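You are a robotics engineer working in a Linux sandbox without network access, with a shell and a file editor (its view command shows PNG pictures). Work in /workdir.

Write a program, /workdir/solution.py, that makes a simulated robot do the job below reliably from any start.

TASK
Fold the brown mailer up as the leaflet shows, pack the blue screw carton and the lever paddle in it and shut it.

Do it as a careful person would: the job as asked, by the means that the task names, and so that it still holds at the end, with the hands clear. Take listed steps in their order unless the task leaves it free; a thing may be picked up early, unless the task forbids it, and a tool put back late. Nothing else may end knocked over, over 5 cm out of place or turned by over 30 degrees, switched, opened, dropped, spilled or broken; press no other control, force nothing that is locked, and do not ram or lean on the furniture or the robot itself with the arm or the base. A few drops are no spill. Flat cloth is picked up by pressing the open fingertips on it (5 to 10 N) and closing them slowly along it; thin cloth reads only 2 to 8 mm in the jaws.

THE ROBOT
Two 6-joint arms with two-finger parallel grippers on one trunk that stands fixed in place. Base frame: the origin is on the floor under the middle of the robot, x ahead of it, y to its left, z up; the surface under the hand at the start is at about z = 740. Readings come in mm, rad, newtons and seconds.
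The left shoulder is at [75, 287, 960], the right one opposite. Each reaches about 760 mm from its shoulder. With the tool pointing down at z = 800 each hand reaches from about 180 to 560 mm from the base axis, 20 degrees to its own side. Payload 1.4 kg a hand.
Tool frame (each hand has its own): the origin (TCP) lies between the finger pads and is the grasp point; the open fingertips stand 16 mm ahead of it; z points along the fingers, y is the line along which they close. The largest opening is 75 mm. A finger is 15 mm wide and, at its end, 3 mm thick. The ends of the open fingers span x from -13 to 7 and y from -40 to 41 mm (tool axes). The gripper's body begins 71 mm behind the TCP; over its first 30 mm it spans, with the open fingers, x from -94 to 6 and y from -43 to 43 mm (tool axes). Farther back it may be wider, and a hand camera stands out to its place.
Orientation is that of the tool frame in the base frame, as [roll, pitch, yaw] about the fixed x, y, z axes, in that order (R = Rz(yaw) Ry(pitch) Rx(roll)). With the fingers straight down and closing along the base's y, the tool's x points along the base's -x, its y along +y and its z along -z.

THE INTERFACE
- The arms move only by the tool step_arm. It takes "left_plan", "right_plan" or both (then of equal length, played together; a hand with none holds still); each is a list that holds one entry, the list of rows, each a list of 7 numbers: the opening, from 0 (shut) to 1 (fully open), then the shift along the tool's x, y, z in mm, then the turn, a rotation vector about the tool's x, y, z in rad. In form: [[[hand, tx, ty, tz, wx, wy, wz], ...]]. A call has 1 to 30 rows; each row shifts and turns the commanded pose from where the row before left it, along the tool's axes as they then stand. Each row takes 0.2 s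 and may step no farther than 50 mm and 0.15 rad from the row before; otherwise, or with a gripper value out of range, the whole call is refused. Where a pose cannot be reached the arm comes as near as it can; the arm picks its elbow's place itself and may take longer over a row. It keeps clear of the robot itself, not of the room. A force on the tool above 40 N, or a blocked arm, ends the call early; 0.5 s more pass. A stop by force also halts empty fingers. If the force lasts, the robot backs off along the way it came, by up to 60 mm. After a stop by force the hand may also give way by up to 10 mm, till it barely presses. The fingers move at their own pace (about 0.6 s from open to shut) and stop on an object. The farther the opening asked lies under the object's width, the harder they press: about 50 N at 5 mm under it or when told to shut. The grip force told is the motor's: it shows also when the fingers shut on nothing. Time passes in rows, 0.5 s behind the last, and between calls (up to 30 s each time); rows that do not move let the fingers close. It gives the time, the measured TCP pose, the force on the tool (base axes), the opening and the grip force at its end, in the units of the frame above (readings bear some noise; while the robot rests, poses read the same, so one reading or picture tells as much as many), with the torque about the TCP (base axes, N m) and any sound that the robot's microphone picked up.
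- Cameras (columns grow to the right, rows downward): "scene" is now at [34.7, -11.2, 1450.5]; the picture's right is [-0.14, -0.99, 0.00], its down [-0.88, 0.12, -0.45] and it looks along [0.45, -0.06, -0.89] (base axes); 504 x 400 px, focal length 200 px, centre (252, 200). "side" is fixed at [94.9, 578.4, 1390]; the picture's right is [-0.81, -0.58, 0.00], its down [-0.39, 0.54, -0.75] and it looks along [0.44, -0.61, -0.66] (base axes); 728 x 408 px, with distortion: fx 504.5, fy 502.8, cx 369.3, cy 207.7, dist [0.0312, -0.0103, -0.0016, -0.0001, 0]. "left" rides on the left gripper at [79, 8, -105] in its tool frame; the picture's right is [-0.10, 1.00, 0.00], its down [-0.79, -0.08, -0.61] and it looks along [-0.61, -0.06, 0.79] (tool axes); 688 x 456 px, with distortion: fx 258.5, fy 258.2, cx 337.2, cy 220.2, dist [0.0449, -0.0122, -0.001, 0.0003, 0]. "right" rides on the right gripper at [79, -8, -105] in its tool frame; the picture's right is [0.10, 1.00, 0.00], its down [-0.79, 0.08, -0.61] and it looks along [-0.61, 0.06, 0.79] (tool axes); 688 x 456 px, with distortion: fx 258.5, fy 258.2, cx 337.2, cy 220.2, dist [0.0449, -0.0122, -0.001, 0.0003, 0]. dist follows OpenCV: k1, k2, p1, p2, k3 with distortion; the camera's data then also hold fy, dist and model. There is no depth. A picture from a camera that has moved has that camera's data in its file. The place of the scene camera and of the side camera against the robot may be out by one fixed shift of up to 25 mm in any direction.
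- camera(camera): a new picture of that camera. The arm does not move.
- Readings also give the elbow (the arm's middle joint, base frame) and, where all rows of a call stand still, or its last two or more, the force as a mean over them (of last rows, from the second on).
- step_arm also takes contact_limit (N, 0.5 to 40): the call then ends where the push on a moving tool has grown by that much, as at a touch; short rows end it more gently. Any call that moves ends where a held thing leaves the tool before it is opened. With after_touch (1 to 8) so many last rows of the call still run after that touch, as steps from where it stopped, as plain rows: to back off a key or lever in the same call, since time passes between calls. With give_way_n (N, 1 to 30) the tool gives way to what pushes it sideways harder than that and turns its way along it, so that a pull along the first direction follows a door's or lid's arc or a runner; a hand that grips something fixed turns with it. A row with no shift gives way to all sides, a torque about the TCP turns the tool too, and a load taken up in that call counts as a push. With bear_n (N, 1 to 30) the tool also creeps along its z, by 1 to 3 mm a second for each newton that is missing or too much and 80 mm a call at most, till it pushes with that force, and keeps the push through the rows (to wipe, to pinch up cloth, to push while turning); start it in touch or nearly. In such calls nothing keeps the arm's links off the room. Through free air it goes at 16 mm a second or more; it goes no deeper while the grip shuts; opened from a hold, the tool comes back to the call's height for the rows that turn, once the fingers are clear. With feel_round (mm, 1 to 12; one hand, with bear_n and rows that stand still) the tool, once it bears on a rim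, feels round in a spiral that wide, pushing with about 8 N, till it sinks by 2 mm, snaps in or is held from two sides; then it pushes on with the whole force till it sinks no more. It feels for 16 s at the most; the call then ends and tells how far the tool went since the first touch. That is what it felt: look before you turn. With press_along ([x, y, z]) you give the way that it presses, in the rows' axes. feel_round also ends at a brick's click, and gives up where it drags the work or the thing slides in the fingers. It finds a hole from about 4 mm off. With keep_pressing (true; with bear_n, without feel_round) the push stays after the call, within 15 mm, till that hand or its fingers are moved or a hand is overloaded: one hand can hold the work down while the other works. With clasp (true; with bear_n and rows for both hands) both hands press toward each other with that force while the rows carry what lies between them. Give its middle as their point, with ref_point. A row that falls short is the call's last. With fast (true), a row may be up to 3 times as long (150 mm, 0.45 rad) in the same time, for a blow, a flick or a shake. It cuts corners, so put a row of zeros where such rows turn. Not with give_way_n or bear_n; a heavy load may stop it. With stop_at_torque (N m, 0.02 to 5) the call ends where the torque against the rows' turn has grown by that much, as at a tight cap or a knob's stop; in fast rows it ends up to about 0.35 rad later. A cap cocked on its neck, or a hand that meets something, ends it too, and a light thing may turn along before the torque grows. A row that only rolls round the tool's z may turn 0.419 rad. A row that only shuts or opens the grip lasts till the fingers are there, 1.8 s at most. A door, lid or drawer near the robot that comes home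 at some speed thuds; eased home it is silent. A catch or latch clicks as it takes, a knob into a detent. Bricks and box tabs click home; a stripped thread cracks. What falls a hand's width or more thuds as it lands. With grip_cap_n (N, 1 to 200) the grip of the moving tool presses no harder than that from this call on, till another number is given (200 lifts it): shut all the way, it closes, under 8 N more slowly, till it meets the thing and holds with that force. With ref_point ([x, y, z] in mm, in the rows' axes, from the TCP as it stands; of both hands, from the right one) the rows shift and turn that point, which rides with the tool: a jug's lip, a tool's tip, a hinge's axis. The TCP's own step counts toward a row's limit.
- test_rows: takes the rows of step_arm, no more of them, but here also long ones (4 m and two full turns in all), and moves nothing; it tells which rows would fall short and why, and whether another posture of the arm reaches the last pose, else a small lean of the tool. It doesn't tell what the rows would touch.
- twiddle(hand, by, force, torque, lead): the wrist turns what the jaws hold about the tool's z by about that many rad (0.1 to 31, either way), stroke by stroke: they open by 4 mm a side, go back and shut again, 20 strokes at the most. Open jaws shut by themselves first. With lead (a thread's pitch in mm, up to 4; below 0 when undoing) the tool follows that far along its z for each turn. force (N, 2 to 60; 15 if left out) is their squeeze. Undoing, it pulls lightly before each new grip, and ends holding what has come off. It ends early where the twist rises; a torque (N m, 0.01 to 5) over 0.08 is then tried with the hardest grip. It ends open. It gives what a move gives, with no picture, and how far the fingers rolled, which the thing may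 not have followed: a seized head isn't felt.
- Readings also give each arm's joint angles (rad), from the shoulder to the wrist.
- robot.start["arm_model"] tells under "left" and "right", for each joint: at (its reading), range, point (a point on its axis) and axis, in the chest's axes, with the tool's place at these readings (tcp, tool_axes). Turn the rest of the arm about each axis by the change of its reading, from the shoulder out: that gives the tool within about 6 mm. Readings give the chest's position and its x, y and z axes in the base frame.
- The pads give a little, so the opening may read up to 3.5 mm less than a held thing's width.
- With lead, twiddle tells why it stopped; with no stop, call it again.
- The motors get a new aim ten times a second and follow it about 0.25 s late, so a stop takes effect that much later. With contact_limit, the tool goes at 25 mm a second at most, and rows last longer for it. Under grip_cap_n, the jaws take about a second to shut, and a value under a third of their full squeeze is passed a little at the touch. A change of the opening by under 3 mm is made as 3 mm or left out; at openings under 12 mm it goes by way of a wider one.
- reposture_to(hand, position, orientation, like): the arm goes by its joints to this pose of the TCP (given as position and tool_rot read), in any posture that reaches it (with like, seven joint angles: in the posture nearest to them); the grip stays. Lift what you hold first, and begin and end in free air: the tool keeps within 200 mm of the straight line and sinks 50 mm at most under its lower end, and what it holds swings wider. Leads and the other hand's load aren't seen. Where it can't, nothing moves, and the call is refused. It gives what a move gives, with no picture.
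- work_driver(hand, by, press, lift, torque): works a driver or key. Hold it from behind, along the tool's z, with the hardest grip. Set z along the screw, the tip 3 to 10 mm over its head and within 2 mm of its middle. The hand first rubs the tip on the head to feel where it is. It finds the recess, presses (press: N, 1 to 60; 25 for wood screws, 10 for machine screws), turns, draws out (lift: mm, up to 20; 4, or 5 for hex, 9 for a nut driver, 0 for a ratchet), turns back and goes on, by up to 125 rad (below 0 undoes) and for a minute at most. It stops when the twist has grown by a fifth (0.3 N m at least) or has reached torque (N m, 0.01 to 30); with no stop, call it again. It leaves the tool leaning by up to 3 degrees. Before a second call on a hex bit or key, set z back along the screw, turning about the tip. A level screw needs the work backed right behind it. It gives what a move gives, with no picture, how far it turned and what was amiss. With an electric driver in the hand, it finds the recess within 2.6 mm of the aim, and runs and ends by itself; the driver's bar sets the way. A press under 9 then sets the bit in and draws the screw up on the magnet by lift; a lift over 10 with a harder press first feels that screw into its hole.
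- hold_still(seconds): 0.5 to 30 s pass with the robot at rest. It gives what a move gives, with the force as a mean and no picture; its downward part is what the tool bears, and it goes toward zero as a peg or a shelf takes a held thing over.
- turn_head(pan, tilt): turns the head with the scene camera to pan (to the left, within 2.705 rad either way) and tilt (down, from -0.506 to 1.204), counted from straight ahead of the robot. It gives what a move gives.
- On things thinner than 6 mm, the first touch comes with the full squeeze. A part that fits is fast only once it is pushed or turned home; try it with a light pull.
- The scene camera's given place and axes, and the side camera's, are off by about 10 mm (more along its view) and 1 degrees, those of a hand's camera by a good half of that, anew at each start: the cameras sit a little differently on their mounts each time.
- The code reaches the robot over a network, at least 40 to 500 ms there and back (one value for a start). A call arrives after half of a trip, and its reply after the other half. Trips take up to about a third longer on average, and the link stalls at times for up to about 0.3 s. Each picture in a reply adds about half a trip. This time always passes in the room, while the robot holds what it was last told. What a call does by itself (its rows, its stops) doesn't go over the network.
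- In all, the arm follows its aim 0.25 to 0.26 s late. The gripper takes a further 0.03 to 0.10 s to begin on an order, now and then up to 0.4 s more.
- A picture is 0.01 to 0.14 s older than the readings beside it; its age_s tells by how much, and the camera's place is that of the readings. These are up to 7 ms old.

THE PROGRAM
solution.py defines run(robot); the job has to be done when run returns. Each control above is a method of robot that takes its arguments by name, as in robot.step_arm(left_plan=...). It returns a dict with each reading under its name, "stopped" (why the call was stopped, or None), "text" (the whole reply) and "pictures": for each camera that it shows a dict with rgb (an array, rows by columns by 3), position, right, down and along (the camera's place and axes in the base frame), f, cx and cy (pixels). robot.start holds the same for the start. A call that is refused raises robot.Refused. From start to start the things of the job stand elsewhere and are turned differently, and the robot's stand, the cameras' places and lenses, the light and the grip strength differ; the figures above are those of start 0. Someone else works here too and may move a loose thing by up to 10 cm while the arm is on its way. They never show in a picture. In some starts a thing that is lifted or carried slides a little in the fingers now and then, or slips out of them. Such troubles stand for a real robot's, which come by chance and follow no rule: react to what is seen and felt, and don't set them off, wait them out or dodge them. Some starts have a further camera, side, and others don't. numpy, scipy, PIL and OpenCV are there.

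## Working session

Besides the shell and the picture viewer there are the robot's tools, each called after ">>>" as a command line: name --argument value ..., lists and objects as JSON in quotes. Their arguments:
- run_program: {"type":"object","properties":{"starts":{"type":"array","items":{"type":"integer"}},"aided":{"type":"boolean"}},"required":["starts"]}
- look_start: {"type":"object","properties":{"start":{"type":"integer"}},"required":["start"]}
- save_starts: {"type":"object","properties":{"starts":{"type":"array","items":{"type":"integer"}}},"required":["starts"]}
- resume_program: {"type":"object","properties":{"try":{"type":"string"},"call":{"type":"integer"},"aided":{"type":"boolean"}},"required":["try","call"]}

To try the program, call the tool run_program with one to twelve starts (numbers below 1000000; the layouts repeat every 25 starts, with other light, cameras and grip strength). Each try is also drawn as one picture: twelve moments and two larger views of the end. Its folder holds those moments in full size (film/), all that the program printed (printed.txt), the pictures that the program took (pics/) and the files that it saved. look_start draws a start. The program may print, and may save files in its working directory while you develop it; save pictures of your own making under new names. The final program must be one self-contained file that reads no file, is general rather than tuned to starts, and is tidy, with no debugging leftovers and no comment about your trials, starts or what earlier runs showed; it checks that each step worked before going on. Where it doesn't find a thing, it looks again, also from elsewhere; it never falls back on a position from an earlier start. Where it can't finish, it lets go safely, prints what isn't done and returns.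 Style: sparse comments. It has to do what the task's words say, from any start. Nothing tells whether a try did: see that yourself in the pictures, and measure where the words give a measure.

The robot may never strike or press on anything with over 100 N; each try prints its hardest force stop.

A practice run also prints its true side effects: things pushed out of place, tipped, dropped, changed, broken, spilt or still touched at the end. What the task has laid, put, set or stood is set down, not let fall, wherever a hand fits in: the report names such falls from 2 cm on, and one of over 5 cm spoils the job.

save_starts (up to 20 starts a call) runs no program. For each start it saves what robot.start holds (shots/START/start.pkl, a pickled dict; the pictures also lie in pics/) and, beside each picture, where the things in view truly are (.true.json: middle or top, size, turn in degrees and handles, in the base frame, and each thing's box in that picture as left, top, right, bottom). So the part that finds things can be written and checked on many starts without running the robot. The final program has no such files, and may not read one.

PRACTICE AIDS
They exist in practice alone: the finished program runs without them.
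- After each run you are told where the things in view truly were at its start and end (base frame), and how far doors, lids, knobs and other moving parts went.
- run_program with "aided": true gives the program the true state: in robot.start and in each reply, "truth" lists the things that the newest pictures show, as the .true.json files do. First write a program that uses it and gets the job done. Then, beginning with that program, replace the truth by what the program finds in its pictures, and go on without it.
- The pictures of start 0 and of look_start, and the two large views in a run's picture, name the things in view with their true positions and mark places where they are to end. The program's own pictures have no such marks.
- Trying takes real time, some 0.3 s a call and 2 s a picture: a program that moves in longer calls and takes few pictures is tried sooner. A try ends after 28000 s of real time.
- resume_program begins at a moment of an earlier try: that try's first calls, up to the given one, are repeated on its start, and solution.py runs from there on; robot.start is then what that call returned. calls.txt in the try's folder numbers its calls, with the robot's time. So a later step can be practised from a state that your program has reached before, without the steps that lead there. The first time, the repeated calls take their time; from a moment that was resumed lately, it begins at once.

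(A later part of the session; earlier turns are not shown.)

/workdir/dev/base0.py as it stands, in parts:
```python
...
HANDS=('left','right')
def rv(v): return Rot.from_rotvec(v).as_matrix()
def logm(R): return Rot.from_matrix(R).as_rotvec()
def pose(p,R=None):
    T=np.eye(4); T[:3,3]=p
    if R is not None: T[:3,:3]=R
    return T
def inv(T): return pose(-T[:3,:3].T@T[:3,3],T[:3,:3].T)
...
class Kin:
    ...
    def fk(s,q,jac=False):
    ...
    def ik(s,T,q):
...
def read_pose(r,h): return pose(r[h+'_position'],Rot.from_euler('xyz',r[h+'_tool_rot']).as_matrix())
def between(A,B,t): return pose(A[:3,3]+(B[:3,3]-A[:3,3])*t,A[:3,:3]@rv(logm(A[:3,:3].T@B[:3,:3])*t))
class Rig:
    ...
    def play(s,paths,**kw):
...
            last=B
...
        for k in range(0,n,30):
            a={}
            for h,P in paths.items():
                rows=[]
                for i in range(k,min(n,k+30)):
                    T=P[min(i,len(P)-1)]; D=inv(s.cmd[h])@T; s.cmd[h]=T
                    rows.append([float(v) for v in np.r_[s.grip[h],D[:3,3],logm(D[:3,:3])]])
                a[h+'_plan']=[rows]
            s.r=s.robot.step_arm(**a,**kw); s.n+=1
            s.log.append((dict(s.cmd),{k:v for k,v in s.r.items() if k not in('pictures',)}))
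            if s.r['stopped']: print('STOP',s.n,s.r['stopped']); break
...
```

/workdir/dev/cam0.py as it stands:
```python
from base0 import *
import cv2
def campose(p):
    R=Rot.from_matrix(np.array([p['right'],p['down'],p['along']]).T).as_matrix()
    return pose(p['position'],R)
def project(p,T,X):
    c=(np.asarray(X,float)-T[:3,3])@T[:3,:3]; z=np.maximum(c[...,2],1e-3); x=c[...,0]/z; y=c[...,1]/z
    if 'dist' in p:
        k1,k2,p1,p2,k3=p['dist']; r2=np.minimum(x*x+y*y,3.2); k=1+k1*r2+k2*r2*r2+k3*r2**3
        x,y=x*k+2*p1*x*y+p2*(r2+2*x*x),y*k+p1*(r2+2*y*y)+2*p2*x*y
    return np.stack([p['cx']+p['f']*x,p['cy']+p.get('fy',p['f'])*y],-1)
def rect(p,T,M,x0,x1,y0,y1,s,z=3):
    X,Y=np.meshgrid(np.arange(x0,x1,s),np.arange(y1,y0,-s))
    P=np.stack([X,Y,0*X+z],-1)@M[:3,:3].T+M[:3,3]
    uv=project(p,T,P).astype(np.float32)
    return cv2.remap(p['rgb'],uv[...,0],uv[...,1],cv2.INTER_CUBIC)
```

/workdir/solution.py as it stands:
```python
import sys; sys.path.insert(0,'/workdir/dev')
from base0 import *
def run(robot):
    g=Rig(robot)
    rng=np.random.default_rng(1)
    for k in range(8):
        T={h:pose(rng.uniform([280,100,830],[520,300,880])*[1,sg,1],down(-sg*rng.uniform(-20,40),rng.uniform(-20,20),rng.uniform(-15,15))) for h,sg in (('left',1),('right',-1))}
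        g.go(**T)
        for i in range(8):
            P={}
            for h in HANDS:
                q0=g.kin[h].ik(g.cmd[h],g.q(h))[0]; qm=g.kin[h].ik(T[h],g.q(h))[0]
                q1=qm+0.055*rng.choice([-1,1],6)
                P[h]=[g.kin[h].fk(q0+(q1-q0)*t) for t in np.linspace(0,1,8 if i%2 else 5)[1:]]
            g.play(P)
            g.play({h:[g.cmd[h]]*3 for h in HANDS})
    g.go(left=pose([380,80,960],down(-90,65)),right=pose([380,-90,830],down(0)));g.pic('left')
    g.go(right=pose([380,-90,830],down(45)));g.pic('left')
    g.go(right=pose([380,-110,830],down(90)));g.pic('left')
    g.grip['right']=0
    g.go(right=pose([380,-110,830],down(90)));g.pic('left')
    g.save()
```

>>> run_program --starts '[0,1]'

```text
start 0: the program crashed; ended at 39 s after 27 calls; force stops 0; side effects: none; picture: runs/005_start0/film.png
truly, at the start (base frame, mm): brown mailer middle [409.0, -14.0, 741.0], turned -60.0 degrees; blue screw carton middle [405.0, 286.0, 750.0], turned 154.0 degrees; brown mailer inside top [412.0, -12.0, 743.0], turned -60.0 degrees; lever paddle middle [397.0, -335.0, 748.0], turned -112.0 degrees; brown mailer right front ear middle [390.0, -157.0, 741.0], turned to -0.0 degrees (shut 90.0, open 0.0); brown mailer front wall middle [332.0, -58.0, 741.0], turned to 0.0 degrees (shut 90.0, open 0.0); brown mailer right outer wall middle [471.0, -124.0, 741.0], turned to -0.0 degrees (shut 90.0, open 0.0); brown mailer right wall top middle [489.0, -155.0, 741.0], turned to 0.0 degrees (shut 90.0, open 0.0); brown mailer left front ear middle [276.0, 42.0, 741.0], turned to -0.0 degrees (shut 90.0, open 0.0); brown mailer right inner wall middle [506.0, -185.0, 741.0], turned to 0.0 degrees (shut 90.0, open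 0.0); brown mailer left wall top middle [329.0, 126.0, 741.0], turned to 0.0 degrees (shut 90.0, open 0.0); brown mailer left inner wall middle [311.0, 157.0, 741.0], turned to 0.0 degrees (shut 90.0, open 0.0); brown mailer left outer wall middle [346.0, 95.0, 741.0], turned to -0.0 degrees (shut 90.0, open 0.0); brown mailer left back ear middle [428.0, 129.0, 741.0], turned to 0.0 degrees (shut 90.0, open 0.0); brown mailer right back ear middle [542.0, -71.0, 741.0], turned to 0.0 degrees (shut 90.0, open 0.0); brown mailer back wall middle [486.0, 30.0, 741.0], turned to -0.0 degrees (shut 90.0, open 0.0)
truly, at the end (base frame, mm): brown mailer middle [409.0, -14.0, 741.0], turned -60.0 degrees; blue screw carton middle [405.0, 286.0, 750.0], turned 154.0 degrees; brown mailer inside top [412.0, -12.0, 743.0], turned -60.0 degrees; lever paddle middle [397.0, -335.0, 748.0], turned -112.0 degrees; brown mailer left wall top middle [329.0, 126.0, 741.0], turned to 0.0 degrees (shut 90.0, open 0.0); brown mailer left outer wall middle [346.0, 95.0, 741.0], turned to -0.0 degrees (shut 90.0, open 0.0); brown mailer left inner wall middle [311.0, 157.0, 741.0], turned to 0.0 degrees (shut 90.0, open 0.0); brown mailer left back ear middle [428.0, 129.0, 741.0], turned to 0.0 degrees (shut 90.0, open 0.0); brown mailer left front ear middle [276.0, 42.0, 741.0], turned to -0.0 degrees (shut 90.0, open 0.0); brown mailer right front ear middle [390.0, -157.0, 741.0], turned to -0.0 degrees (shut 90.0, open 0.0); brown mailer left lid wing middle [510.0, 165.0, 741.0], turned to 0.0 degrees (shut 90.0, open 0.0); brown mailer back wall middle [486.0, 30.0, 741.0], turned to -0.0 degrees (shut 90.0, open 0.0); brown mailer front wall middle [332.0, -58.0, 741.0],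 turned to 0.0 degrees (shut 90.0, open 0.0); brown mailer right wall top middle [489.0, -155.0, 741.0], turned to 0.0 degrees (shut 90.0, open 0.0); brown mailer right outer wall middle [471.0, -124.0, 741.0], turned to -0.0 degrees (shut 90.0, open 0.0); brown mailer right inner wall middle [506.0, -185.0, 741.0], turned to 0.0 degrees (shut 90.0, open 0.0)
truly, parts that move: brown mailer right front ear turns from 90 (shut) to 0 (open) degrees: -0 at the start, -0 to -0 on the way, -0 at the end; brown mailer front wall turns from 90 (shut) to 0 (open) degrees: 0 at the start, 0 to 0 on the way, 0 at the end; brown mailer right outer wall turns from 90 (shut) to 0 (open) degrees: -0 at the start, -0 to -0 on the way, -0 at the end; brown mailer right wall top turns from 90 (shut) to 0 (open) degrees: 0 at the start, 0 to 0 on the way, 0 at the end; brown mailer left front ear turns from 90 (shut) to 0 (open) degrees: -0 at the start, -0 to -0 on the way, -0 at the end; brown mailer right inner wall turns from 90 (shut) to 0 (open) degrees: 0 at the start, 0 to 0 on the way, 0 at the end; brown mailer left wall top turns from 90 (shut) to 0 (open) degrees: 0 at the start, 0 to 0 on the way, 0 at the end; brown mailer left inner wall turns from 90 (shut) to 0 (open) degrees: 0 at the start, 0 to 0 on the way, 0 at the end
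Traceback (most recent call last):
  File "solution.py", line 15, in run
    g.play(P)
    ~~~~~~^^^
  File "/workdir/dev/base0.py", line 59, in play
    s.r=s.robot.step_arm(**a,**kw); s.n+=1
        ~~~~~~~~~~~~~~~~^^^^^^^^^^
Refused: row 1 steps farther than a row can; nothing moved

start 1: the program crashed; ended at 44 s after 27 calls; force stops 0; side effects: none; picture: runs/005_start1/film.png
truly, at the start (base frame, mm): brown mailer middle [423.0, -30.0, 741.0], turned -71.0 degrees; blue screw carton middle [521.0, 347.0, 750.0], turned 57.0 degrees; brown mailer inside top [427.0, -29.0, 743.0], turned -71.0 degrees; lever paddle middle [348.0, -388.0, 748.0], turned -156.0 degrees; brown mailer right front ear middle [379.0, -168.0, 741.0], turned to -0.0 degrees (shut 90.0, open 0.0); brown mailer front wall middle [340.0, -60.0, 741.0], turned to 0.0 degrees (shut 90.0, open 0.0); brown mailer right outer wall middle [465.0, -149.0, 741.0], turned to -0.0 degrees (shut 90.0, open 0.0); brown mailer right wall top middle [477.0, -183.0, 741.0], turned to 0.0 degrees (shut 90.0, open 0.0); brown mailer left front ear middle [303.0, 49.0, 741.0], turned to -0.0 degrees (shut 90.0, open 0.0); brown mailer right inner wall middle [489.0, -216.0, 741.0], turned to 0.0 degrees (shut 90.0, open 0.0); brown mailer left outer wall middle [382.0, 89.0, 741.0], turned to -0.0 degrees (shut 90.0, open 0.0); brown mailer right back ear middle [544.0, -110.0, 741.0], turned to 0.0 degrees (shut 90.0, open 0.0); brown mailer back wall middle [508.0, -1.0, 741.0], turned to -0.0 degrees (shut 90.0, open 0.0); brown mailer left wall top middle [370.0, 122.0, 741.0], turned to 0.0 degrees (shut 90.0, open 0.0); brown mailer left back ear middle [468.0, 107.0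, 741.0], turned to 0.0 degrees (shut 90.0, open 0.0); brown mailer left inner wall middle [358.0, 156.0, 741.0], turned to 0.0 degrees (shut 90.0, open 0.0)
truly, at the end (base frame, mm): brown mailer middle [423.0, -30.0, 741.0], turned -71.0 degrees; blue screw carton middle [521.0, 347.0, 750.0], turned 57.0 degrees; brown mailer inside top [427.0, -29.0, 743.0], turned -71.0 degrees; lever paddle middle [348.0, -388.0, 748.0], turned -156.0 degrees; brown mailer left wall top middle [370.0, 122.0, 741.0], turned to 0.0 degrees (shut 90.0, open 0.0); brown mailer left inner wall middle [358.0, 156.0, 741.0], turned to 0.0 degrees (shut 90.0, open 0.0); brown mailer left outer wall middle [382.0, 89.0, 741.0], turned to -0.0 degrees (shut 90.0, open 0.0); brown mailer left front ear middle [303.0, 49.0, 741.0], turned to -0.0 degrees (shut 90.0, open 0.0); brown mailer right front ear middle [379.0, -168.0, 741.0], turned to -0.0 degrees (shut 90.0, open 0.0); brown mailer left back ear middle [468.0, 107.0, 741.0], turned to 0.0 degrees (shut 90.0, open 0.0); brown mailer right wall top middle [477.0, -183.0, 741.0], turned to 0.0 degrees (shut 90.0, open 0.0); brown mailer right outer wall middle [465.0, -149.0, 741.0], turned to -0.0 degrees (shut 90.0, open 0.0); brown mailer right inner wall middle [489.0, -216.0, 741.0], turned to 0.0 degrees (shut 90.0, open 0.0); brown mailer front wall middle [340.0, -60.0, 741.0], turned to 0.0 degrees (shut 90.0, open 0.0); brown mailer back wall middle [508.0, -1.0, 741.0], turned to -0.0 degrees (shut 90.0, open 0.0); brown mailer left lid wing middle [555.0, 128.0, 741.0], turned to 0.0 degrees (shut 90.0, open 0.0)
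truly, parts that move: brown mailer right front ear turns from 90 (shut) to 0 (open) degrees: -0 at the start, -0 to -0 on the way, -0 at the end; brown mailer front wall turns from 90 (shut) to 0 (open) degrees: 0 at the start, 0 to 0 on the way, 0 at the end; brown mailer right outer wall turns from 90 (shut) to 0 (open) degrees: -0 at the start, -0 to -0 on the way, -0 at the end; brown mailer right wall top turns from 90 (shut) to 0 (open) degrees: 0 at the start, 0 to 0 on the way, 0 at the end; brown mailer left front ear turns from 90 (shut) to 0 (open) degrees: -0 at the start, -0 to -0 on the way, -0 at the end; brown mailer right inner wall turns from 90 (shut) to 0 (open) degrees: 0 at the start, 0 to 0 on the way, 0 at the end; brown mailer left outer wall turns from 90 (shut) to 0 (open) degrees: -0 at the start, -0 to -0 on the way, -0 at the end; brown mailer right back ear turns from 90 (shut) to 0 (open) degrees: 0 at the start, 0 to 0 on the way, 0 at the end
Traceback (most recent call last):
  File "solution.py", line 15, in run
    g.play(P)
    ~~~~~~^^^
  File "/workdir/dev/base0.py", line 59, in play
    s.r=s.robot.step_arm(**a,**kw); s.n+=1
        ~~~~~~~~~~~~~~~~^^^^^^^^^^
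Refused: row 1 steps farther than a row can; nothing moved
```

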